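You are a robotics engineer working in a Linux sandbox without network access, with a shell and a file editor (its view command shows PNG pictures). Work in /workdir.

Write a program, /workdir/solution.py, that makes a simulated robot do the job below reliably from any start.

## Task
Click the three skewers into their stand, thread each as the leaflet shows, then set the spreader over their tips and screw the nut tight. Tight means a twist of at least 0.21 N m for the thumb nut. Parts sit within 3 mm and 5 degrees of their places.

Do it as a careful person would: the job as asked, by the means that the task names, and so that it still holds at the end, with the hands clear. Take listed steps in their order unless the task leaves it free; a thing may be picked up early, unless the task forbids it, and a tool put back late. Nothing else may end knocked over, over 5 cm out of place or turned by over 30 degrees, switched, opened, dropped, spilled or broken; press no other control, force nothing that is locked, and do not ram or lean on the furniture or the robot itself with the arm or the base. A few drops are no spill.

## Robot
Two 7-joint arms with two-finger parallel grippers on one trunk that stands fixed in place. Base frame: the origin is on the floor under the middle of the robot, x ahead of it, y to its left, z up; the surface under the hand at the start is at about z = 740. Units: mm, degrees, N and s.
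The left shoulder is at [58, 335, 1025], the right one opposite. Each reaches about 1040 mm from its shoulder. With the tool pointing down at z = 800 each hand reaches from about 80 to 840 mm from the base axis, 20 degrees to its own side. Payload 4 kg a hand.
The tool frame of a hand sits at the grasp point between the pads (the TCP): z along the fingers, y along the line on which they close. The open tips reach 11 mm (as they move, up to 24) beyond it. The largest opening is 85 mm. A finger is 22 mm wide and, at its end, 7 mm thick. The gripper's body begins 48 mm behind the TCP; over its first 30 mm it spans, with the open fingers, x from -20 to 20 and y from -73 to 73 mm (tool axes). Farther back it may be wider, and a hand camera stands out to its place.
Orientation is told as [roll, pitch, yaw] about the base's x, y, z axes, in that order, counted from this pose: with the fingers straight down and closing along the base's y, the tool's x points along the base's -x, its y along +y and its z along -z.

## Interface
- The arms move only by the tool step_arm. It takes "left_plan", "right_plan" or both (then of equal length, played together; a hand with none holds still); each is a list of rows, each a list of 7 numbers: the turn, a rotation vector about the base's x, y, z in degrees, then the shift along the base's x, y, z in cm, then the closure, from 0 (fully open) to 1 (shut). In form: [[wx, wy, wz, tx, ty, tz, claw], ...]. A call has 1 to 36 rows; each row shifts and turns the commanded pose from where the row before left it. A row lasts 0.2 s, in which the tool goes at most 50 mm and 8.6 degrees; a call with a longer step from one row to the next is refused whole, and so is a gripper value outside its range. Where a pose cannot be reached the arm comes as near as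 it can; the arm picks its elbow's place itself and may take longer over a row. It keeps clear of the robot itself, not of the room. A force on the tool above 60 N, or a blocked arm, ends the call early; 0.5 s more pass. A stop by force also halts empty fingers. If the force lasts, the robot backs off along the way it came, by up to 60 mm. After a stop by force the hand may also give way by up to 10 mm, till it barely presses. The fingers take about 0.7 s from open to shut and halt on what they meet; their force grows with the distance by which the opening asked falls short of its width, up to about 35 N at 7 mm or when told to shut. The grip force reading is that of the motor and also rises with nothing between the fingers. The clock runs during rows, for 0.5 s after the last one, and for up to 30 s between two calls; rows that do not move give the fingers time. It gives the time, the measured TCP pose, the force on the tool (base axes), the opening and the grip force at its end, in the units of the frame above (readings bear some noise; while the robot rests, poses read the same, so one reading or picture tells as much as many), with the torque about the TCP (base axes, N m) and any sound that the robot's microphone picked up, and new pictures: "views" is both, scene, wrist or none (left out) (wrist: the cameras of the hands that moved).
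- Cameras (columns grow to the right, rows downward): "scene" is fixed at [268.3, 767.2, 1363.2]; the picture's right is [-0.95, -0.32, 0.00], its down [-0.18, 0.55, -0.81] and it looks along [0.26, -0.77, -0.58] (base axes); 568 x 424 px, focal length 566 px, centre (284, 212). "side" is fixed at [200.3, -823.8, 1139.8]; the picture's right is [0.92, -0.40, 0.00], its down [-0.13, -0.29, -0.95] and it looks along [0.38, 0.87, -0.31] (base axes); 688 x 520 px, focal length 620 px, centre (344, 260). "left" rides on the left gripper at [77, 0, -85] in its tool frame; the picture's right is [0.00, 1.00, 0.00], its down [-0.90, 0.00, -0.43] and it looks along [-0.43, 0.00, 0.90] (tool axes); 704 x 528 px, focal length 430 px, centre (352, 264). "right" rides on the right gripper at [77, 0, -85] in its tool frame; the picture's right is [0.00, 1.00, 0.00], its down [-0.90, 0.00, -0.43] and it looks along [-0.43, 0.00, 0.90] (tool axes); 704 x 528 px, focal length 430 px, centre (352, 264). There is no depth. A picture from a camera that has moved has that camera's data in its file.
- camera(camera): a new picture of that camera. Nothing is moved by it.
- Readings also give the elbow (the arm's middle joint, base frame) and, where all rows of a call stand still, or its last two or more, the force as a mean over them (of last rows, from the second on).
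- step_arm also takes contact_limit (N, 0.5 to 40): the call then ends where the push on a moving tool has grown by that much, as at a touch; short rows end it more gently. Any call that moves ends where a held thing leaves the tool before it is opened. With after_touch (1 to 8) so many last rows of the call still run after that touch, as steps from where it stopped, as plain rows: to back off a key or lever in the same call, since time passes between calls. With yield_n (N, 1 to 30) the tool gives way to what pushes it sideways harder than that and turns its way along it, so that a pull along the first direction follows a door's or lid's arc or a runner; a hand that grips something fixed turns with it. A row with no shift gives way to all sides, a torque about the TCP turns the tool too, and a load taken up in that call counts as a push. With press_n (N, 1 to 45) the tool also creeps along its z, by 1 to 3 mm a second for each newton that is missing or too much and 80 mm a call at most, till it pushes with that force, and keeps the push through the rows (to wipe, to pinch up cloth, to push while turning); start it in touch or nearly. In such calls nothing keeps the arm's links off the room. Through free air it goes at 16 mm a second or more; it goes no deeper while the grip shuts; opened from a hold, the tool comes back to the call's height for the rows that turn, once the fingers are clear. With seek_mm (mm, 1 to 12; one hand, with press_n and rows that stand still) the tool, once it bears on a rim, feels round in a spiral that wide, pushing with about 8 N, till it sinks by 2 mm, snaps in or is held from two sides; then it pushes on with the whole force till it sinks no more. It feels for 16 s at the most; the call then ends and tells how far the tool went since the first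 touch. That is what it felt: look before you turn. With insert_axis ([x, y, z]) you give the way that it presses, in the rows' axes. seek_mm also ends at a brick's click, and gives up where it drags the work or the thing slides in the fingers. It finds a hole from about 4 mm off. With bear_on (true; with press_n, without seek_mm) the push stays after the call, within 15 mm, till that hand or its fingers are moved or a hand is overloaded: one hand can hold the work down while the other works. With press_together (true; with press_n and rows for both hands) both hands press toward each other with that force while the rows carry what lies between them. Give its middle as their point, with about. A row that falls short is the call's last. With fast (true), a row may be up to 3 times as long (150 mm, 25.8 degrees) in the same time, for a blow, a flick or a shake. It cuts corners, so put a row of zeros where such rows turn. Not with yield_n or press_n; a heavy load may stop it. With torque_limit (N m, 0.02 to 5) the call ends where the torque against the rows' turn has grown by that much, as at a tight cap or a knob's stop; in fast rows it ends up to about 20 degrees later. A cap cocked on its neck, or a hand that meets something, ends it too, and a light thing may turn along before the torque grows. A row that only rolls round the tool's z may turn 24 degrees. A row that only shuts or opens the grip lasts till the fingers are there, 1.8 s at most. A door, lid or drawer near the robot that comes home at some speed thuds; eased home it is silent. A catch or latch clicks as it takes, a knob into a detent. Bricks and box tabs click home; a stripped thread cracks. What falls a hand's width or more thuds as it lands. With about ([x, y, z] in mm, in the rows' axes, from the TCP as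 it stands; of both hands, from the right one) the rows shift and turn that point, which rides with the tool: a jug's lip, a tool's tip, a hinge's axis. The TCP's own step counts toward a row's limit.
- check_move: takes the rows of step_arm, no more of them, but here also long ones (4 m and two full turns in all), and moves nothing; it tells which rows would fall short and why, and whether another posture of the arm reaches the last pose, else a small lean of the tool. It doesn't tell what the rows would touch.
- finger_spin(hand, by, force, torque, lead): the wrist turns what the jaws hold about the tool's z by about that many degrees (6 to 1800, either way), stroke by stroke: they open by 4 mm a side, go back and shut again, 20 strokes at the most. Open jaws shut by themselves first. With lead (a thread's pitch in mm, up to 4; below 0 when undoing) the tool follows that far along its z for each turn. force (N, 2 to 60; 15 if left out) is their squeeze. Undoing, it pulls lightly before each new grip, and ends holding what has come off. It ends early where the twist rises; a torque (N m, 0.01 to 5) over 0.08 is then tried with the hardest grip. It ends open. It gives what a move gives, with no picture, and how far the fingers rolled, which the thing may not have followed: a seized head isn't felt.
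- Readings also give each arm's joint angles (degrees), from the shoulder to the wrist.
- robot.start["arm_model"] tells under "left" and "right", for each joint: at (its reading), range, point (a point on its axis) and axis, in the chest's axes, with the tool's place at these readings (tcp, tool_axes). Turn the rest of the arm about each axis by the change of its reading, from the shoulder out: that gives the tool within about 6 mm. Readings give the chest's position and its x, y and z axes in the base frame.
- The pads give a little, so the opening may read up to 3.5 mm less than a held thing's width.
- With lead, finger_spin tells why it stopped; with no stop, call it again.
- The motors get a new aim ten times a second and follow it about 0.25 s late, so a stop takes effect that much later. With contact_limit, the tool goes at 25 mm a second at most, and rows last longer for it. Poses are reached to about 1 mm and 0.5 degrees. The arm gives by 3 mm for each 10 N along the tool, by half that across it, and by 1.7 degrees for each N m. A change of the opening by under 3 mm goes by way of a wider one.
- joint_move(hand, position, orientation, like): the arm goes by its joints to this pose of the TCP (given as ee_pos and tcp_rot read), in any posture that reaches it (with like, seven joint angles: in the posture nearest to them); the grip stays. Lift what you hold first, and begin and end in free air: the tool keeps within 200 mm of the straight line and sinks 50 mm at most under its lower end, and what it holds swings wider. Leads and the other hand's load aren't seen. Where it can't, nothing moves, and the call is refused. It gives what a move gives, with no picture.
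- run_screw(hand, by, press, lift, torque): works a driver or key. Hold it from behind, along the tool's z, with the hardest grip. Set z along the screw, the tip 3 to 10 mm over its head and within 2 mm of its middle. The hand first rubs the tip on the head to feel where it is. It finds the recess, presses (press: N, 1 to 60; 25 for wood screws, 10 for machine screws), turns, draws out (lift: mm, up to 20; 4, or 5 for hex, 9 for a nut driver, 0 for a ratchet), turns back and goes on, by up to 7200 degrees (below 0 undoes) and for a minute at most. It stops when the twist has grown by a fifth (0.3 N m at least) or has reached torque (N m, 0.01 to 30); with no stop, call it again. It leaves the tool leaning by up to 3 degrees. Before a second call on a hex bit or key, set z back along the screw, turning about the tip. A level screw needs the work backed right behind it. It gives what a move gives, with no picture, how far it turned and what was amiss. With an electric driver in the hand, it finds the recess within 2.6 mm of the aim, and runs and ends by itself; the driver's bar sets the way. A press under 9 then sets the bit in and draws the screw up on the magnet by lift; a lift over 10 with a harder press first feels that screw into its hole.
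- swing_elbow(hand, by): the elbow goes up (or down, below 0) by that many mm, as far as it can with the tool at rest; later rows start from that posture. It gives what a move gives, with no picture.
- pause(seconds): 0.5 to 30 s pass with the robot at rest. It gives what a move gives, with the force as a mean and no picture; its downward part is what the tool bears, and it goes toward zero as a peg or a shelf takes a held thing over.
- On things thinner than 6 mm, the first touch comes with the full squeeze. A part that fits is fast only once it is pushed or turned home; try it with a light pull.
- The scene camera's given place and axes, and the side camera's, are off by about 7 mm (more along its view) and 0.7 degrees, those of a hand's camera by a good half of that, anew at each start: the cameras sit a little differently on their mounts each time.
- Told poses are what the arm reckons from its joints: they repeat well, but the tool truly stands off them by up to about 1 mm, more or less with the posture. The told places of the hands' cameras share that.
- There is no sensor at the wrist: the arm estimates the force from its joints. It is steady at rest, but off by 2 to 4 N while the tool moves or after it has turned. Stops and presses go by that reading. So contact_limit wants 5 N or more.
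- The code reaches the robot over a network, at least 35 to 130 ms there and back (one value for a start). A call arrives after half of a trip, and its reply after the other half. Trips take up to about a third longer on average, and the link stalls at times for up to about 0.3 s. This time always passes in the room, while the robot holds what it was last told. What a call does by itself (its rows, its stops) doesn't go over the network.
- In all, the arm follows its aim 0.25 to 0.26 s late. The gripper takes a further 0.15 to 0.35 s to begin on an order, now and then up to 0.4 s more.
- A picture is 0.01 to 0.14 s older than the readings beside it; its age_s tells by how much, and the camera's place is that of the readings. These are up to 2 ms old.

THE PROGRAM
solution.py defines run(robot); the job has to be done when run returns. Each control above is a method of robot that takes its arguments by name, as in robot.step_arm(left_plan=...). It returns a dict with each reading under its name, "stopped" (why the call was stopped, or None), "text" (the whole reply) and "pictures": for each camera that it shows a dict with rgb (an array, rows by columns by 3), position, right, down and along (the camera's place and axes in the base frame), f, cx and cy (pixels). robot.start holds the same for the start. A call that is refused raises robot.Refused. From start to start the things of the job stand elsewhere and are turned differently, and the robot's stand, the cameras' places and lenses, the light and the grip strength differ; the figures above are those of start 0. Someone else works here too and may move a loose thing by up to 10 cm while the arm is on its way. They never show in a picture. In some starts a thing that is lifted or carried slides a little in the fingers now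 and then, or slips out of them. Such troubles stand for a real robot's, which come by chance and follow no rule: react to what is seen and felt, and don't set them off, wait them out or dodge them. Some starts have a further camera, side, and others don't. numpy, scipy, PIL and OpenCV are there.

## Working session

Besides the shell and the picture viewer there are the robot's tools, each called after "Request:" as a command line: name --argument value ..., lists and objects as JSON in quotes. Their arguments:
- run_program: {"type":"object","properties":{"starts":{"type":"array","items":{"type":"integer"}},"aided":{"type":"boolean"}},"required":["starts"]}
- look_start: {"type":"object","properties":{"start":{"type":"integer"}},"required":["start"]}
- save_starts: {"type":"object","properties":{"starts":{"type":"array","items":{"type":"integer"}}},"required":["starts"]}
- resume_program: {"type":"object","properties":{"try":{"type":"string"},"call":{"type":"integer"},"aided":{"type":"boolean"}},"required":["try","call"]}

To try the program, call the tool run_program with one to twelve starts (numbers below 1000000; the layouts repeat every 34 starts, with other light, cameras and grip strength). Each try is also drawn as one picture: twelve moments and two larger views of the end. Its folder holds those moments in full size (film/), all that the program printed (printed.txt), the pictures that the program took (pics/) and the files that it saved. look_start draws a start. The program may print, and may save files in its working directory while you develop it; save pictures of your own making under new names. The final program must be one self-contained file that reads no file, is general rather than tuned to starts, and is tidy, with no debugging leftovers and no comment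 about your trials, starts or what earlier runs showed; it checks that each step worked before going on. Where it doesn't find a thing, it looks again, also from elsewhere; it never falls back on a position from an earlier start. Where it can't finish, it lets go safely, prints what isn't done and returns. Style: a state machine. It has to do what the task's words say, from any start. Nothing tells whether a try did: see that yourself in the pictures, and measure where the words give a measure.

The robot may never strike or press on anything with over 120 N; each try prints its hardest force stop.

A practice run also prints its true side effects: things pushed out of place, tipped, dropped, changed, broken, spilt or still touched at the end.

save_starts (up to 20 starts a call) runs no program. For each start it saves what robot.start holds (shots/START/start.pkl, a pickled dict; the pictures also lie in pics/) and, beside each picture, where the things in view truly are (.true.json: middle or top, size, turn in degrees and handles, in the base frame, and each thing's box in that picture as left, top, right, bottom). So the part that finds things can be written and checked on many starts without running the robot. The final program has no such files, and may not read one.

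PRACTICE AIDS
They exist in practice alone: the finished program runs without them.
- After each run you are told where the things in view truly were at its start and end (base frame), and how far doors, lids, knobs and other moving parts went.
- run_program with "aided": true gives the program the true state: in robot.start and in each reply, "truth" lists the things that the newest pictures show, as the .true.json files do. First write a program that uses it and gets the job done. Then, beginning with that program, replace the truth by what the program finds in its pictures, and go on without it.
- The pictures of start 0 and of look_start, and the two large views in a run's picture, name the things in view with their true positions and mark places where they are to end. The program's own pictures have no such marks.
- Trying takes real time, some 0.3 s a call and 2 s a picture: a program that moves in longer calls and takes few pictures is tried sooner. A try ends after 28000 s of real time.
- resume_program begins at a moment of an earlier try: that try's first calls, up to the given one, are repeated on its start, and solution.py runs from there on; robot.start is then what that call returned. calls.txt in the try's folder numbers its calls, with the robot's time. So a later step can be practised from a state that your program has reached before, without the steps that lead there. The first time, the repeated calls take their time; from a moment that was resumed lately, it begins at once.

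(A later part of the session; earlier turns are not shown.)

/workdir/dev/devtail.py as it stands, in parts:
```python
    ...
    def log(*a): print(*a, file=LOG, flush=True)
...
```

Request:
run_program --starts '[340,341,345,348,351,354,357,358,362,364,368,372]' --aided true

```text
start 340: the program ran to its end; ended at 967 s after 355 calls; force stops 0; side effects: none; picture: runs/016_start340/film.png
truly, at the start (base frame, mm): skewer stand middle [581.0, 50.0, 817.0], turned -90.0 degrees; sausage round middle [362.0, 175.0, 750.0], turned 7.0 degrees; sausage round middle [429.0, -69.0, 750.0], turned -59.0 degrees; sausage round middle [504.0, 235.0, 756.0], turned -27.0 degrees; green pepper square middle [443.0, 122.0, 745.0], turned -179.0 degrees; green pepper square middle [621.0, 192.0, 751.0], turned 79.0 degrees; green pepper square middle [400.0, 285.0, 745.0], turned 18.0 degrees; curled shrimp middle [313.0, -33.0, 747.0], turned -19.0 degrees; curled shrimp middle [613.0, -137.0, 753.0], turned -61.0 degrees; curled shrimp middle [427.0, 52.0, 747.0], turned 80.0 degrees; red onion square middle [817.0, -274.0, 746.0], turned 115.0 degrees; red onion square middle [487.0, -213.0, 746.0], turned 22.0 degrees; red onion square middle [511.0, -69.0, 752.0], turned 30.0 degrees; cherry tomato middle [715.0, -137.0, 758.0], turned 69.0 degrees; cherry tomato middle [397.0, -134.0, 752.0], turned 64.0 degrees; cherry tomato middle [699.0, -71.0, 758.0], turned -81.0 degrees
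truly, at the end (base frame, mm): skewer stand middle [581.0, 50.0, 817.0], turned -90.0 degrees; sausage round middle [554.0, 95.0, 778.0], turned 2.0 degrees; sausage round middle [554.0, 6.0, 778.0], turned -82.0 degrees; sausage round middle [632.0, 49.0, 778.0], turned 2.0 degrees; green pepper square middle [634.0, 50.0, 794.0], turned -90.0 degrees; green pepper square middle [556.0, 96.0, 794.0], turned 28.0 degrees; green pepper square middle [553.0, 5.0, 794.0], turned -33.0 degrees; curled shrimp middle [552.0, 4.0, 806.0], turned 148.0 degrees; curled shrimp middle [635.0, 50.0, 806.0], turned -87.0 degrees; curled shrimp middle [555.0, 99.0, 806.0], turned 32.0 degrees; red onion square middle [633.0, 50.0, 818.0], turned 91.0 degrees; red onion square middle [555.0, 5.0, 818.0], turned 62.0 degrees; red onion square middle [555.0, 95.0, 817.0], turned 29.0 degrees; cherry tomato middle [632.0, 50.0, 836.0], turned 41.0 degrees; cherry tomato middle [555.0, 5.0, 836.0], turned 66.0 degrees; cherry tomato middle [555.0, 95.0, 836.0], turned -16.0 degrees
The skewers are threaded, the spreader is on and the nut is tight.

start 341: the program ran to its end; ended at 1224 s after 477 calls; force stops 0; side effects: none; picture: runs/016_start341/film.png
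truly, at the start (base frame, mm): skewer stand middle [631.0, 50.0, 817.0], turned -90.0 degrees; sausage round middle [613.0, 185.0, 756.0], turned -173.0 degrees; sausage round middle [589.0, 277.0, 755.0], turned 119.0 degrees; sausage round middle [467.0, 209.0, 750.0], turned 177.0 degrees; green pepper square middle [455.0, 75.0, 745.0], turned 99.0 degrees; green pepper square middle [487.0, 325.0, 745.0], turned -70.0 degrees; green pepper square middle [677.0, 184.0, 751.0], turned -81.0 degrees; curled shrimp middle [582.0, -219.0, 747.0], turned 29.0 degrees; curled shrimp middle [649.0, -235.0, 747.0], turned 66.0 degrees; curled shrimp middle [554.0, -98.0, 753.0], turned -92.0 degrees; red onion square middle [792.0, -269.0, 746.0], turned -35.0 degrees; red onion square middle [505.0, -277.0, 746.0], turned -107.0 degrees; red onion square middle [463.0, -145.0, 746.0], turned 166.0 degrees; cherry tomato middle [720.0, -209.0, 752.0], turned -177.0 degrees; cherry tomato middle [455.0, 4.0, 752.0], turned 143.0 degrees; cherry tomato middle [630.0, -70.0, 758.0], turned 51.0 degrees
truly, at the end (base frame, mm): skewer stand middle [631.0, 50.0, 817.0], turned -90.0 degrees; sausage round middle [683.0, 50.0, 778.0], turned -171.0 degrees; sausage round middle [604.0, 95.0, 778.0], turned -33.0 degrees; sausage round middle [604.0, 5.0, 778.0], turned -84.0 degrees; green pepper square middle [605.0, 94.0, 794.0], turned 28.0 degrees; green pepper square middle [606.0, 5.0, 794.0], turned -31.0 degrees; green pepper square middle [683.0, 49.0, 794.0], turned -91.0 degrees; curled shrimp middle [605.0, 97.0, 806.0], turned 32.0 degrees; curled shrimp middle [655.0, 43.0, 755.0], turned 41.0 degrees; curled shrimp middle [684.0, 49.0, 806.0], turned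 -89.0 degrees; red onion square middle [792.0, -269.0, 746.0], turned -35.0 degrees; red onion square middle [505.0, -277.0, 746.0], turned -107.0 degrees; red onion square middle [463.0, -145.0, 746.0], turned 166.0 degrees; cherry tomato middle [720.0, -209.0, 752.0], turned -177.0 degrees; cherry tomato middle [455.0, 4.0, 752.0], turned 143.0 degrees; cherry tomato middle [630.0, -70.0, 758.0], turned 51.0 degrees
Setback: the sausage left the fingers.
Setback: the shrimp left the fingers.
Not done: shrimp (1), onion (3), tomato (3), spreader (1), nut (1)

start 345: the program ran to its end; ended at 1143 s after 393 calls; force stops 0; side effects: none; picture: runs/016_start345/film.png
truly, at the start (base frame, mm): skewer stand middle [641.0, 50.0, 817.0], turned -95.0 degrees; sausage round middle [441.0, 11.0, 750.0], turned -171.0 degrees; sausage round middle [441.0, 234.0, 750.0], turned -126.0 degrees; sausage round middle [576.0, 174.0, 756.0], turned -90.0 degrees; green pepper square middle [598.0, -144.0, 751.0], turned -16.0 degrees; green pepper square middle [677.0, 246.0, 751.0], turned -90.0 degrees; green pepper square middle [633.0, 189.0, 751.0], turned -176.0 degrees; curled shrimp middle [528.0, -108.0, 752.0], turned -132.0 degrees; curled shrimp middle [793.0, -257.0, 747.0], turned 163.0 degrees; curled shrimp middle [513.0, -43.0, 747.0], turned -98.0 degrees; red onion square middle [684.0, -127.0, 752.0], turned 51.0 degrees; red onion square middle [437.0, 79.0, 746.0], turned 154.0 degrees; red onion square middle [518.0, -214.0, 746.0], turned -157.0 degrees; cherry tomato middle [718.0, -257.0, 752.0], turned -172.0 degrees; cherry tomato middle [629.0, -241.0, 752.0], turned -131.0 degrees; cherry tomato middle [807.0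, -170.0, 758.0], turned 164.0 degrees
truly, at the end (base frame, mm): skewer stand middle [640.0, 51.0, 817.0], turned -95.0 degrees; sausage round middle [618.0, 98.0, 778.0], turned -178.0 degrees; sausage round middle [611.0, 8.0, 778.0], turned -100.0 degrees; sausage round middle [692.0, 46.0, 778.0], turned -102.0 degrees; green pepper square middle [610.0, 8.0, 794.0], turned 55.0 degrees; green pepper square middle [692.0, 46.0, 794.0], turned -96.0 degrees; green pepper square middle [617.0, 98.0, 794.0], turned 115.0 degrees; curled shrimp middle [614.0, 7.0, 806.0], turned -78.0 degrees; curled shrimp middle [616.0, 95.0, 806.0], turned 166.0 degrees; curled shrimp middle [694.0, 44.0, 806.0], turned -95.0 degrees; red onion square middle [617.0, 98.0, 817.0], turned 23.0 degrees; red onion square middle [692.0, 46.0, 818.0], turned 177.0 degrees; red onion square middle [611.0, 8.0, 818.0], turned -124.0 degrees; cherry tomato middle [692.0, 46.0, 836.0], turned 168.0 degrees; cherry tomato middle [619.0, 98.0, 836.0], turned -107.0 degrees; cherry tomato middle [610.0, 8.0, 836.0], turned -171.0 degrees
The skewers are threaded, the spreader is on and the nut is tight.

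start 348: the program ran to its end; ended at 1771 s after 692 calls; force stops 0; side effects: none; picture: runs/016_start348/film.png
truly, at the start (base frame, mm): skewer stand middle [573.0, 51.0, 817.0], turned -93.0 degrees; sausage round middle [413.0, -11.0, 750.0], turned -100.0 degrees; sausage round middle [394.0, 145.0, 750.0], turned 136.0 degrees; sausage round middle [516.0, 257.0, 756.0], turned 74.0 degrees; green pepper square middle [373.0, 81.0, 745.0], turned -160.0 degrees; green pepper square middle [612.0, 257.0, 751.0], turned -87.0 degrees; green pepper square middle [615.0, 196.0, 751.0], turned -78.0 degrees; curled shrimp middle [386.0, -108.0, 747.0], turned -45.0 degrees; curled shrimp middle [541.0, -223.0, 747.0], turned -74.0 degrees; curled shrimp middle [411.0, -213.0, 747.0], turned 146.0 degrees; red onion square middle [729.0, -274.0, 746.0], turned 144.0 degrees; red onion square middle [696.0, -104.0, 752.0], turned -88.0 degrees; red onion square middle [652.0, -266.0, 746.0], turned -166.0 degrees; cherry tomato middle [619.0, -193.0, 752.0], turned 116.0 degrees; cherry tomato middle [689.0, -213.0, 752.0], turned -120.0 degrees; cherry tomato middle [564.0, -117.0, 758.0], turned 42.0 degrees
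truly, at the end (base frame, mm): skewer stand middle [573.0, 51.0, 817.0], turned -93.0 degrees; sausage round middle [624.0, 48.0, 778.0], turned -95.0 degrees; sausage round middle [544.0, 7.0, 778.0], turned -116.0 degrees; sausage round middle [549.0, 98.0, 778.0], turned 26.0 degrees; green pepper square middle [549.0, 97.0, 794.0], turned 116.0 degrees; green pepper square middle [545.0, 7.0, 794.0], turned 27.0 degrees; green pepper square middle [624.0, 48.0, 794.0], turned -93.0 degrees; curled shrimp middle [545.0, 9.0, 805.0], turned 123.0 degrees; curled shrimp middle [626.0, 48.0, 806.0], turned -91.0 degrees; curled shrimp middle [549.0, 100.0, 806.0], turned 23.0 degrees; red onion square middle [580.0, 18.0, 763.0], turned 130.0 degrees; red onion square middle [623.0, 48.0, 818.0], turned -94.0 degrees; red onion square middle [549.0, 96.0, 817.0], turned -64.0 degrees; cherry tomato middle [619.0, -193.0, 752.0], turned 116.0 degrees; cherry tomato middle [689.0, -213.0, 752.0], turned -120.0 degrees; cherry tomato middle [564.0, -117.0, 758.0], turned 42.0 degrees
Setback: the sausage left the fingers.
Setback: the pepper left the fingers.
Setback: the pepper is not where it was seen.
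Setback: the pepper is not where it was seen.
Setback: the pepper is not where it was seen.
Setback: the shrimp left the fingers.
Setback: the onion left the fingers.
Setback: the stand is not in sight.
DEV CAP
Not done: onion (1), tomato (3), spreader (1), nut (1)

start 351: the program ran to its end; ended at 1238 s after 462 calls; force stops 0; side effects: none; picture: runs/016_start351/film.png
truly, at the start (base frame, mm): skewer stand middle [581.0, 0.0, 817.0], turned -90.0 degrees; sausage round middle [458.0, -73.0, 750.0], turned -41.0 degrees; sausage round middle [370.0, 143.0, 750.0], turned -26.0 degrees; sausage round middle [565.0, 186.0, 756.0], turned -104.0 degrees; green pepper square middle [386.0, 13.0, 745.0], turned 104.0 degrees; green pepper square middle [406.0, 254.0, 745.0], turned -96.0 degrees; green pepper square middle [714.0, -121.0, 751.0], turned -61.0 degrees; curled shrimp middle [401.0, -146.0, 747.0], turned -172.0 degrees; curled shrimp middle [724.0, -295.0, 747.0], turned -60.0 degrees; curled shrimp middle [530.0, -131.0, 753.0], turned 44.0 degrees; red onion square middle [484.0, -266.0, 746.0], turned -62.0 degrees; red onion square middle [553.0, -266.0, 746.0], turned 7.0 degrees; red onion square middle [638.0, -182.0, 752.0], turned 26.0 degrees; cherry tomato middle [398.0, -70.0, 752.0], turned 49.0 degrees; cherry tomato middle [654.0, -297.0, 752.0], turned -7.0 degrees; cherry tomato middle [546.0, -321.0, 752.0], turned -130.0 degrees
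truly, at the end (base frame, mm): skewer stand middle [581.0, 0.0, 817.0], turned -90.0 degrees; sausage round middle [555.0, -45.0, 778.0], turned -41.0 degrees; sausage round middle [555.0, 45.0, 778.0], turned -28.0 degrees; sausage round middle [632.0, 0.0, 778.0], turned -103.0 degrees; green pepper square middle [555.0, 45.0, 794.0], turned 119.0 degrees; green pepper square middle [556.0, -44.0, 794.0], turned 149.0 degrees; green pepper square middle [633.0, 0.0, 794.0], turned -91.0 degrees; curled shrimp middle [555.0, 49.0, 806.0], turned 27.0 degrees; curled shrimp middle [635.0, 0.0, 806.0], turned -88.0 degrees; curled shrimp middle [606.0, 16.0, 763.0], turned 63.0 degrees; red onion square middle [484.0, -266.0, 746.0], turned -62.0 degrees; red onion square middle [553.0, -266.0, 746.0], turned 7.0 degrees; red onion square middle [638.0, -182.0, 752.0], turned 26.0 degrees; cherry tomato middle [398.0, -70.0, 752.0], turned 49.0 degrees; cherry tomato middle [654.0, -297.0, 752.0], turned -7.0 degrees; cherry tomato middle [546.0, -321.0, 752.0], turned -130.0 degrees
Setback: the shrimp left the fingers.
Setback: the shrimp is not where it was seen.
Not done: shrimp (1), onion (3), tomato (3), spreader (1), nut (1)

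start 354: the program ran to its end; ended at 1213 s after 450 calls; force stops 0; side effects: none; picture: runs/016_start354/film.png
truly, at the start (base frame, mm): skewer stand middle [581.0, 0.0, 817.0], turned -90.0 degrees; sausage round middle [503.0, 196.0, 756.0], turned -99.0 degrees; sausage round middle [503.0, 134.0, 756.0], turned -90.0 degrees; sausage round middle [603.0, 230.0, 755.0], turned 10.0 degrees; green pepper square middle [609.0, 130.0, 751.0], turned 64.0 degrees; green pepper square middle [338.0, 225.0, 745.0], turned -57.0 degrees; green pepper square middle [420.0, 174.0, 745.0], turned 69.0 degrees; curled shrimp middle [729.0, -127.0, 753.0], turned -128.0 degrees; curled shrimp middle [627.0, -143.0, 753.0], turned 148.0 degrees; curled shrimp middle [411.0, 44.0, 747.0], turned 152.0 degrees; red onion square middle [370.0, -86.0, 746.0], turned -69.0 degrees; red onion square middle [440.0, -140.0, 746.0], turned -71.0 degrees; red onion square middle [594.0, -204.0, 752.0], turned 104.0 degrees; cherry tomato middle [741.0, -188.0, 758.0], turned 167.0 degrees; cherry tomato middle [579.0, -282.0, 752.0], turned 91.0 degrees; cherry tomato middle [652.0, -280.0, 752.0], turned -10.0 degrees
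truly, at the end (base frame, mm): skewer stand middle [581.0, 1.0, 817.0], turned -90.0 degrees; sausage round middle [555.0, -45.0, 778.0], turned 133.0 degrees; sausage round middle [632.0, 0.0, 778.0], turned -36.0 degrees; sausage round middle [554.0, 45.0, 778.0], turned 9.0 degrees; green pepper square middle [632.0, 1.0, 794.0], turned 89.0 degrees; green pepper square middle [554.0, 45.0, 794.0], turned -150.0 degrees; green pepper square middle [554.0, -45.0, 794.0], turned -118.0 degrees; curled shrimp middle [635.0, 2.0, 806.0], turned -85.0 degrees; curled shrimp middle [552.0, -46.0, 806.0], turned 151.0 degrees; curled shrimp middle [555.0, 49.0, 806.0], turned 30.0 degrees; red onion square middle [555.0, 45.0, 817.0], turned -61.0 degrees; red onion square middle [555.0, -45.0, 817.0], turned -33.0 degrees; red onion square middle [633.0, 1.0, 818.0], turned 86.0 degrees; cherry tomato middle [555.0, -44.0, 836.0], turned 167.0 degrees; cherry tomato middle [555.0, 45.0, 836.0], turned 151.0 degrees; cherry tomato middle [632.0, 1.0, 836.0], turned -28.0 degrees
Setback: the sausage left the fingers.
Setback: the pepper left the fingers.
Setback: the pepper did not go onto its skewer.
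The skewers are threaded, the spreader is on and the nut is tight.

start 357: the program ran to its end; ended at 1320 s after 487 calls; force stops 0; side effects: none; picture: runs/016_start357/film.png
truly, at the start (base frame, mm): skewer stand middle [584.0, 53.0, 817.0], turned -91.0 degrees; sausage round middle [366.0, 74.0, 750.0], turned -128.0 degrees; sausage round middle [598.0, 234.0, 756.0], turned -66.0 degrees; sausage round middle [449.0, 66.0, 750.0], turned 18.0 degrees; green pepper square middle [514.0, 282.0, 749.0], turned -85.0 degrees; green pepper square middle [402.0, 330.0, 745.0], turned 11.0 degrees; green pepper square middle [561.0, 176.0, 751.0], turned -76.0 degrees; curled shrimp middle [753.0, -226.0, 747.0], turned 117.0 degrees; curled shrimp middle [364.0, -6.0, 747.0], turned -163.0 degrees; curled shrimp middle [435.0, -75.0, 747.0], turned 65.0 degrees; red onion square middle [715.0, -75.0, 752.0], turned 106.0 degrees; red onion square middle [847.0, -229.0, 746.0], turned -58.0 degrees; red onion square middle [698.0, -156.0, 752.0], turned 166.0 degrees; cherry tomato middle [650.0, -89.0, 758.0], turned 43.0 degrees; cherry tomato middle [487.0, -253.0, 752.0], turned -20.0 degrees; cherry tomato middle [690.0, -215.0, 752.0], turned -169.0 degrees
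truly, at the end (base frame, mm): skewer stand middle [584.0, 53.0, 817.0], turned -91.0 degrees; sausage round middle [559.0, 98.0, 778.0], turned -137.0 degrees; sausage round middle [636.0, 52.0, 778.0], turned -71.0 degrees; sausage round middle [557.0, 7.0, 778.0], turned -20.0 degrees; green pepper square middle [558.0, 9.0, 794.0], turned 59.0 degrees; green pepper square middle [559.0, 98.0, 794.0], turned -61.0 degrees; green pepper square middle [636.0, 51.0, 794.0], turned -1.0 degrees; curled shrimp middle [556.0, 100.0, 806.0], turned 82.0 degrees; curled shrimp middle [638.0, 51.0, 806.0], turned -90.0 degrees; curled shrimp middle [609.0, 32.0, 755.0], turned 83.0 degrees; red onion square middle [715.0, -75.0, 752.0], turned 106.0 degrees; red onion square middle [847.0, -229.0, 746.0], turned -58.0 degrees; red onion square middle [698.0, -156.0, 752.0], turned 166.0 degrees; cherry tomato middle [650.0, -89.0, 758.0], turned 43.0 degrees; cherry tomato middle [487.0, -253.0, 752.0], turned -20.0 degrees; cherry tomato middle [690.0, -215.0, 752.0], turned -169.0 degrees
Setback: the sausage left the fingers.
Setback: the shrimp left the fingers.
Setback: the shrimp is not where it was seen.
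Setback: the shrimp is not where it was seen.
Setback: the shrimp is not where it was seen.
Setback: the shrimp is not where it was seen.
Not done: shrimp (1), onion (3), tomato (3), spreader (1), nut (1)

start 358: the program ran to its end; ended at 1765 s after 694 calls; force stops 0; side effects: none; picture: runs/016_start358/film.png
truly, at the start (base frame, mm): skewer stand middle [581.0, 50.0, 817.0], turned -90.0 degrees; sausage round middle [418.0, 296.0, 750.0], turned 47.0 degrees; sausage round middle [341.0, -54.0, 750.0], turned -139.0 degrees; sausage round middle [420.0, 36.0, 750.0], turned 82.0 degrees; green pepper square middle [367.0, 156.0, 745.0], turned 155.0 degrees; green pepper square middle [627.0, 246.0, 751.0], turned -90.0 degrees; green pepper square middle [627.0, 184.0, 751.0], turned -81.0 degrees; curled shrimp middle [441.0, 108.0, 747.0], turned -145.0 degrees; curled shrimp middle [620.0, -279.0, 747.0], turned -128.0 degrees; curled shrimp middle [409.0, -64.0, 747.0], turned -109.0 degrees; red onion square middle [679.0, -209.0, 746.0], turned -45.0 degrees; red onion square middle [623.0, -72.0, 752.0], turned 125.0 degrees; red onion square middle [613.0, -204.0, 746.0], turned -44.0 degrees; cherry tomato middle [504.0, -210.0, 754.0], turned 40.0 degrees; cherry tomato middle [548.0, -75.0, 758.0], turned -1.0 degrees; cherry tomato middle [726.0, -267.0, 752.0], turned 103.0 degrees
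truly, at the end (base frame, mm): skewer stand middle [581.0, 50.0, 817.0], turned -90.0 degrees; sausage round middle [554.0, 5.0, 778.0], turned 16.0 degrees; sausage round middle [555.0, 96.0, 778.0], turned -111.0 degrees; sausage round middle [632.0, 50.0, 778.0], turned 77.0 degrees; green pepper square middle [556.0, 5.0, 794.0], turned 60.0 degrees; green pepper square middle [555.0, 96.0, 794.0], turned -151.0 degrees; green pepper square middle [633.0, 50.0, 794.0], turned -91.0 degrees; curled shrimp middle [635.0, 51.0, 806.0], turned -86.0 degrees; curled shrimp middle [554.0, 96.0, 806.0], turned 32.0 degrees; curled shrimp middle [550.0, 6.0, 805.0], turned -83.0 degrees; red onion square middle [606.0, 58.0, 754.0], turned -29.0 degrees; red onion square middle [632.0, 50.0, 818.0], turned -179.0 degrees; red onion square middle [556.0, 95.0, 818.0], turned 29.0 degrees; cherry tomato middle [504.0, -210.0, 754.0], turned 40.0 degrees; cherry tomato middle [548.0, -75.0, 758.0], turned -1.0 degrees; cherry tomato middle [726.0, -267.0, 752.0], turned 103.0 degrees
Setback: the sausage left the fingers.
Setback: the fingers did not get hold of the sausage.
Setback: the sausage left the fingers.
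Setback: the shrimp left the fingers.
Setback: the onion left the fingers.
Setback: the onion is not where it was seen.
Setback: the onion is not where it was seen.
DEV CAP
Not done: onion (1), tomato (3), spreader (1), nut (1)

start 362: the program ran to its end; ended at 1784 s after 643 calls; force stops 0; side effects: none; picture: runs/016_start362/film.png
truly, at the start (base frame, mm): skewer stand middle [631.0, 50.0, 817.0], turned -90.0 degrees; sausage round middle [736.0, 179.0, 756.0], turned -162.0 degrees; sausage round middle [408.0, 261.0, 750.0], turned 156.0 degrees; sausage round middle [544.0, 204.0, 756.0], turned 20.0 degrees; green pepper square middle [612.0, 214.0, 751.0], turned -10.0 degrees; green pepper square middle [729.0, 234.0, 751.0], turned 2.0 degrees; green pepper square middle [793.0, -82.0, 751.0], turned 175.0 degrees; curled shrimp middle [544.0, -151.0, 753.0], turned 173.0 degrees; curled shrimp middle [595.0, -232.0, 747.0], turned 47.0 degrees; curled shrimp middle [403.0, -64.0, 747.0], turned -136.0 degrees; red onion square middle [615.0, -146.0, 752.0], turned -99.0 degrees; red onion square middle [717.0, -67.0, 752.0], turned 67.0 degrees; red onion square middle [538.0, -63.0, 752.0], turned -3.0 degrees; cherry tomato middle [466.0, -230.0, 752.0], turned -149.0 degrees; cherry tomato middle [676.0, -252.0, 752.0], turned -154.0 degrees; cherry tomato middle [749.0, -268.0, 752.0], turned -34.0 degrees
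truly, at the end (base frame, mm): skewer stand middle [660.0, 44.0, 817.0], turned -91.0 degrees; sausage round middle [632.0, 0.0, 778.0], turned -128.0 degrees; sausage round middle [712.0, 44.0, 778.0], turned -136.0 degrees; sausage round middle [635.0, 90.0, 778.0], turned 14.0 degrees; green pepper square middle [633.0, 0.0, 794.0], turned 103.0 degrees; green pepper square middle [712.0, 44.0, 794.0], turned -1.0 degrees; green pepper square middle [634.0, 89.0, 794.0], turned -165.0 degrees; curled shrimp middle [632.0, -3.0, 805.0], turned -24.0 degrees; curled shrimp middle [633.0, 91.0, 806.0], turned 84.0 degrees; curled shrimp middle [714.0, 43.0, 806.0], turned -90.0 degrees; red onion square middle [635.0, 89.0, 818.0], turned -62.0 degrees; red onion square middle [634.0, -1.0, 817.0], turned 59.0 degrees; red onion square middle [712.0, 44.0, 818.0], turned 88.0 degrees; cherry tomato middle [634.0, 0.0, 836.0], turned -109.0 degrees; cherry tomato middle [635.0, 90.0, 836.0], turned 175.0 degrees; cherry tomato middle [712.0, 44.0, 836.0], turned -63.0 degrees
Setback: the pepper left the fingers.
Setback: the pepper is not where it was seen.
Setback: the pepper is not where it was seen.
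Setback: the pepper is not where it was seen.
Setback: the shrimp left the fingers.
Setback: the nut left the fingers.
Setback: the left arm was stopped: stopped in row 2 (left hand): the held thing left the tool; the commanded pose is now the measured one.
DEV CAP
Not done: nut (1)

start 364: the program ran to its end; ended at 1767 s after 599 calls; force stops 0; side effects: none; picture: runs/016_start364/film.png
truly, at the start (base frame, mm): skewer stand middle [631.0, -100.0, 817.0], turned -90.0 degrees; sausage round middle [678.0, 92.0, 756.0], turned -80.0 degrees; sausage round middle [599.0, -232.0, 756.0], turned 37.0 degrees; sausage round middle [589.0, 106.0, 756.0], turned -116.0 degrees; green pepper square middle [776.0, 50.0, 751.0], turned -10.0 degrees; green pepper square middle [401.0, 157.0, 745.0], turned 132.0 degrees; green pepper square middle [677.0, 34.0, 751.0], turned -81.0 degrees; curled shrimp middle [473.0, -204.0, 747.0], turned -39.0 degrees; curled shrimp middle [455.0, -345.0, 747.0], turned 143.0 degrees; curled shrimp middle [701.0, -462.0, 747.0], turned -107.0 degrees; red onion square middle [670.0, -221.0, 752.0], turned 50.0 degrees; red onion square middle [561.0, -353.0, 746.0], turned 167.0 degrees; red onion square middle [562.0, -290.0, 752.0], turned 113.0 degrees; cherry tomato middle [499.0, -120.0, 752.0], turned -152.0 degrees; cherry tomato middle [647.0, -398.0, 752.0], turned -130.0 degrees; cherry tomato middle [759.0, -265.0, 758.0], turned -66.0 degrees
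truly, at the end (base frame, mm): skewer stand middle [631.0, -100.0, 817.0], turned -90.0 degrees; sausage round middle [604.0, -145.0, 778.0], turned -27.0 degrees; sausage round middle [684.0, -99.0, 778.0], turned 42.0 degrees; sausage round middle [604.0, -54.0, 778.0], turned 139.0 degrees; green pepper square middle [604.0, -54.0, 794.0], turned -60.0 degrees; green pepper square middle [604.0, -145.0, 794.0], turned 148.0 degrees; green pepper square middle [682.0, -99.0, 794.0], turned -93.0 degrees; curled shrimp middle [684.0, -101.0, 806.0], turned -90.0 degrees; curled shrimp middle [626.0, -124.0, 754.0], turned -164.0 degrees; curled shrimp middle [604.0, -51.0, 806.0], turned 31.0 degrees; red onion square middle [670.0, -221.0, 752.0], turned 50.0 degrees; red onion square middle [561.0, -353.0, 746.0], turned 167.0 degrees; red onion square middle [562.0, -290.0, 752.0], turned 112.0 degrees; cherry tomato middle [499.0, -120.0, 752.0], turned -152.0 degrees; cherry tomato middle [647.0, -398.0, 752.0], turned -130.0 degrees; cherry tomato middle [759.0, -265.0, 758.0], turned -66.0 degrees
Setback: the sausage left the fingers.
Setback: the shrimp left the fingers.
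Setback: the shrimp is not where it was seen.
Setback: the shrimp is not where it was seen.
Setback: the shrimp is not where it was seen.
Not done: shrimp (1), onion (3), tomato (3), spreader (1), nut (1)

start 368: the program ran to its end; ended at 1225 s after 458 calls; force stops 0; side effects: none; picture: runs/016_start368/film.png
truly, at the start (base frame, mm): skewer stand middle [545.0, 2.0, 817.0], turned -1.0 degrees; sausage round middle [402.0, 2.0, 750.0], turned 173.0 degrees; sausage round middle [626.0, 150.0, 756.0], turned -53.0 degrees; sausage round middle [531.0, 212.0, 756.0], turned -61.0 degrees; green pepper square middle [417.0, -59.0, 745.0], turned -133.0 degrees; green pepper square middle [337.0, 244.0, 745.0], turned 149.0 degrees; green pepper square middle [408.0, 134.0, 745.0], turned 69.0 degrees; curled shrimp middle [495.0, -267.0, 747.0], turned -92.0 degrees; curled shrimp middle [562.0, -190.0, 753.0], turned 112.0 degrees; curled shrimp middle [417.0, -145.0, 747.0], turned 157.0 degrees; red onion square middle [567.0, -132.0, 752.0], turned -55.0 degrees; red onion square middle [505.0, -165.0, 752.0], turned -10.0 degrees; red onion square middle [564.0, -311.0, 746.0], turned -138.0 degrees; cherry tomato middle [524.0, 150.0, 758.0], turned 21.0 degrees; cherry tomato middle [731.0, -310.0, 752.0], turned -36.0 degrees; cherry tomato middle [647.0, -286.0, 752.0], turned 75.0 degrees
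truly, at the end (base frame, mm): skewer stand middle [545.0, 1.0, 817.0], turned -2.0 degrees; sausage round middle [546.0, 54.0, 778.0], turned 160.0 degrees; sausage round middle [591.0, -27.0, 778.0], turned -58.0 degrees; sausage round middle [548.0, -35.0, 758.0], turned -130.0 degrees; green pepper square middle [417.0, -59.0, 745.0], turned -133.0 degrees; green pepper square middle [337.0, 244.0, 745.0], turned 149.0 degrees; green pepper square middle [408.0, 134.0, 745.0], turned 69.0 degrees; curled shrimp middle [495.0, -267.0, 747.0], turned -92.0 degrees; curled shrimp middle [562.0, -190.0, 753.0], turned 112.0 degrees; curled shrimp middle [417.0, -145.0, 747.0], turned 157.0 degrees; red onion square middle [567.0, -132.0, 752.0], turned -55.0 degrees; red onion square middle [505.0, -165.0, 752.0], turned -10.0 degrees; red onion square middle [564.0, -311.0, 746.0], turned -138.0 degrees; cherry tomato middle [524.0, 150.0, 758.0], turned 21.0 degrees; cherry tomato middle [731.0, -310.0, 752.0], turned -36.0 degrees; cherry tomato middle [647.0, -286.0, 752.0], turned 75.0 degrees
Setback: the sausage left the fingers.
Setback: the sausage is not where it was seen.
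Setback: the sausage is not where it was seen.
Setback: the sausage is not where it was seen.
Setback: the sausage is not where it was seen.
Setback: the sausage is not where it was seen.
Setback: the sausage is not where it was seen.
Setback: the sausage is not where it was seen.
Setback: the sausage is not where it was seen.
Setback: the sausage is not where it was seen.
Setback: the sausage is not where it was seen.
Setback: the sausage is not where it was seen.
Not done: sausage (1), pepper (3), shrimp (3), onion (3), tomato (3), spreader (1), nut (1)

start 372: the program ran to its end; ended at 1309 s after 494 calls; force stops 0; side effects: none; picture: runs/016_start372/film.png
truly, at the start (base frame, mm): skewer stand middle [585.0, 95.0, 817.0], turned -90.0 degrees; sausage round middle [506.0, 322.0, 755.0], turned 112.0 degrees; sausage round middle [386.0, 306.0, 750.0], turned -11.0 degrees; sausage round middle [386.0, 121.0, 750.0], turned -104.0 degrees; green pepper square middle [521.0, 238.0, 751.0], turned 172.0 degrees; green pepper square middle [612.0, 295.0, 751.0], turned -87.0 degrees; green pepper square middle [615.0, 233.0, 751.0], turned -78.0 degrees; curled shrimp middle [507.0, -215.0, 747.0], turned -177.0 degrees; curled shrimp middle [370.0, -97.0, 747.0], turned -129.0 degrees; curled shrimp middle [447.0, 49.0, 747.0], turned -81.0 degrees; red onion square middle [425.0, 177.0, 746.0], turned 83.0 degrees; red onion square middle [366.0, -16.0, 746.0], turned -3.0 degrees; red onion square middle [564.0, -95.0, 752.0], turned -169.0 degrees; cherry tomato middle [507.0, -40.0, 758.0], turned 31.0 degrees; cherry tomato middle [647.0, -196.0, 752.0], turned -101.0 degrees; cherry tomato middle [669.0, -146.0, 754.0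], turned 0.0 degrees
truly, at the end (base frame, mm): skewer stand middle [587.0, 91.0, 817.0], turned -92.0 degrees; sausage round middle [563.0, 137.0, 778.0], turned -30.0 degrees; sausage round middle [559.0, 48.0, 778.0], turned 121.0 degrees; sausage round middle [639.0, 89.0, 778.0], turned -102.0 degrees; green pepper square middle [562.0, 137.0, 794.0], turned 120.0 degrees; green pepper square middle [611.0, 95.0, 753.0], turned -50.0 degrees; green pepper square middle [639.0, 90.0, 794.0], turned -93.0 degrees; curled shrimp middle [507.0, -215.0, 747.0], turned -177.0 degrees; curled shrimp middle [370.0, -97.0, 747.0], turned -129.0 degrees; curled shrimp middle [447.0, 49.0, 747.0], turned -81.0 degrees; red onion square middle [425.0, 177.0, 746.0], turned 83.0 degrees; red onion square middle [366.0, -16.0, 746.0], turned -3.0 degrees; red onion square middle [564.0, -95.0, 752.0], turned -169.0 degrees; cherry tomato middle [507.0, -40.0, 758.0], turned 31.0 degrees; cherry tomato middle [647.0, -196.0, 752.0], turned -101.0 degrees; cherry tomato middle [669.0, -146.0, 754.0], turned 0.0 degrees
Setback: the sausage left the fingers.
Setback: the pepper left the fingers.
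Not done: pepper (1), shrimp (3), onion (3), tomato (3), spreader (1), nut (1)
```

```bash
cd /workdir; cat > dev/lg2.sh <<'EOF'
# log after injected drops
grep -v '^   #' $1/log.txt | awk '/INJECTED|left the fingers/{p=1} /== thread|== start_nut|== set_spreader|== click_in/{if(p)print "OK";p=0} p' | grep -E 'INJECTED|SETBACK|measure:|grasp|== (shove|set_down|take)|OK|^  stand' | grep -v "left the fingers" | sed -E 's/ \| fits.*\(([^(]*)\)$/ | \1/; s/^  stand .*/ search/; s/ cpu [0-9]+//; s/ +/ /g; s/(\.[0-9])[0-9]+/\1/g; s/([0-9])\.[0-9]*([] ,])/\1\2/g; s/thing .* hold z//' | uniq -c | sed -E 's/^ +1 //' | cut -c1-200
EOF
for s in 341 351 357; do echo "--- $s"; sh dev/lg2.sh runs/016_start$s; done
```

```text
--- 341
 INJECTED DROP in dish [660 23 740 ]
 search
 grasp left cost 1 [590 280 766] yaw -90 lean 7 to 90 open 59  15 
 measure: from sausage [587 276 750] yaw -2 lean 18 to 61 s0 TRUE sausage round[589, 277, 755]y119.0t23 -> [589 276 754] yaw 5 lean 19 to 76 | [589 276 754] yaw 5 lean 19 to 76 s0.9
== take [4 sausage]
 grasp left cost 0 [589 277 771] yaw -104 lean 10 to 76 open 59  15 
OK
 INJECTED DROP in dish [669 48 740 ]
 search
 grasp right cost 3 [ 579 -221 762] yaw 119 lean 0 open 66  15 
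 measure: from shrimp [ 581 -221 746] yaw 27 lean 0 s0 TRUE curled shrimp[582, -219, 747]y29.0t0 -> [ 582 -221 746] yaw 25 lean 0 | [ 582 -221 746] yaw 25 lean 0 s0.8
== take [10 shrimp]
 grasp right cost 3 [ 582 -221 762] yaw 115 lean 0 open 66  15 
OK
--- 351
 INJECTED DROP in dish [607 19 740 ]
 search
 grasp right cost 1 [ 400 -141 762] yaw -82 lean 0 open 66  15 
 measure: from shrimp [ 401 -143 746] yaw -167 lean 0 s0 TRUE curled shrimp[401, -146, 747]y-172.0t0 -> [ 401 -143 746] yaw -171 lean 0 | [ 401 -143 746] yaw -171 lean 0 s0.8
== take [10 shrimp]
 grasp right cost 1 [ 401 -143 762] yaw -81 lean 0 open 66  15 
OK
--- 357
 INJECTED DROP in dish [586 11 740 ]
 search
 grasp left cost 0 [366 75 765] yaw -180 lean 0 open 59  14 
 measure: from sausage [366 73 750] yaw 4 lean 0 s0 TRUE sausage round[366, 74, 750]y-128.0t0 -> [366 73 750] yaw 5 lean 0 | [366 73 750] yaw 5 lean 0 s0.8
== take [4 sausage]
 grasp left cost 0 [366 73 765] yaw 180 lean 0 open 59  14 
OK
 INJECTED DROP in dish [630 45 740 ]
 search
 grasp right cost 3 [ 754 -224 763 ] yaw -151 lean 9 to 29 open 66  16 
 measure: from shrimp [ 755 -224 746] yaw 110 lean 0 s0 TRUE curled shrimp[753, -226, 747]y117.0t0 -> [ 756 -225 746] yaw 116 lean 0 | [ 756 -225 746] yaw 116 lean 0 s0.8
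== take [10 shrimp]
 grasp right cost 2 [ 756 -225 763 ] yaw -153 lean 10 to 26 open 66  16 
OK
```

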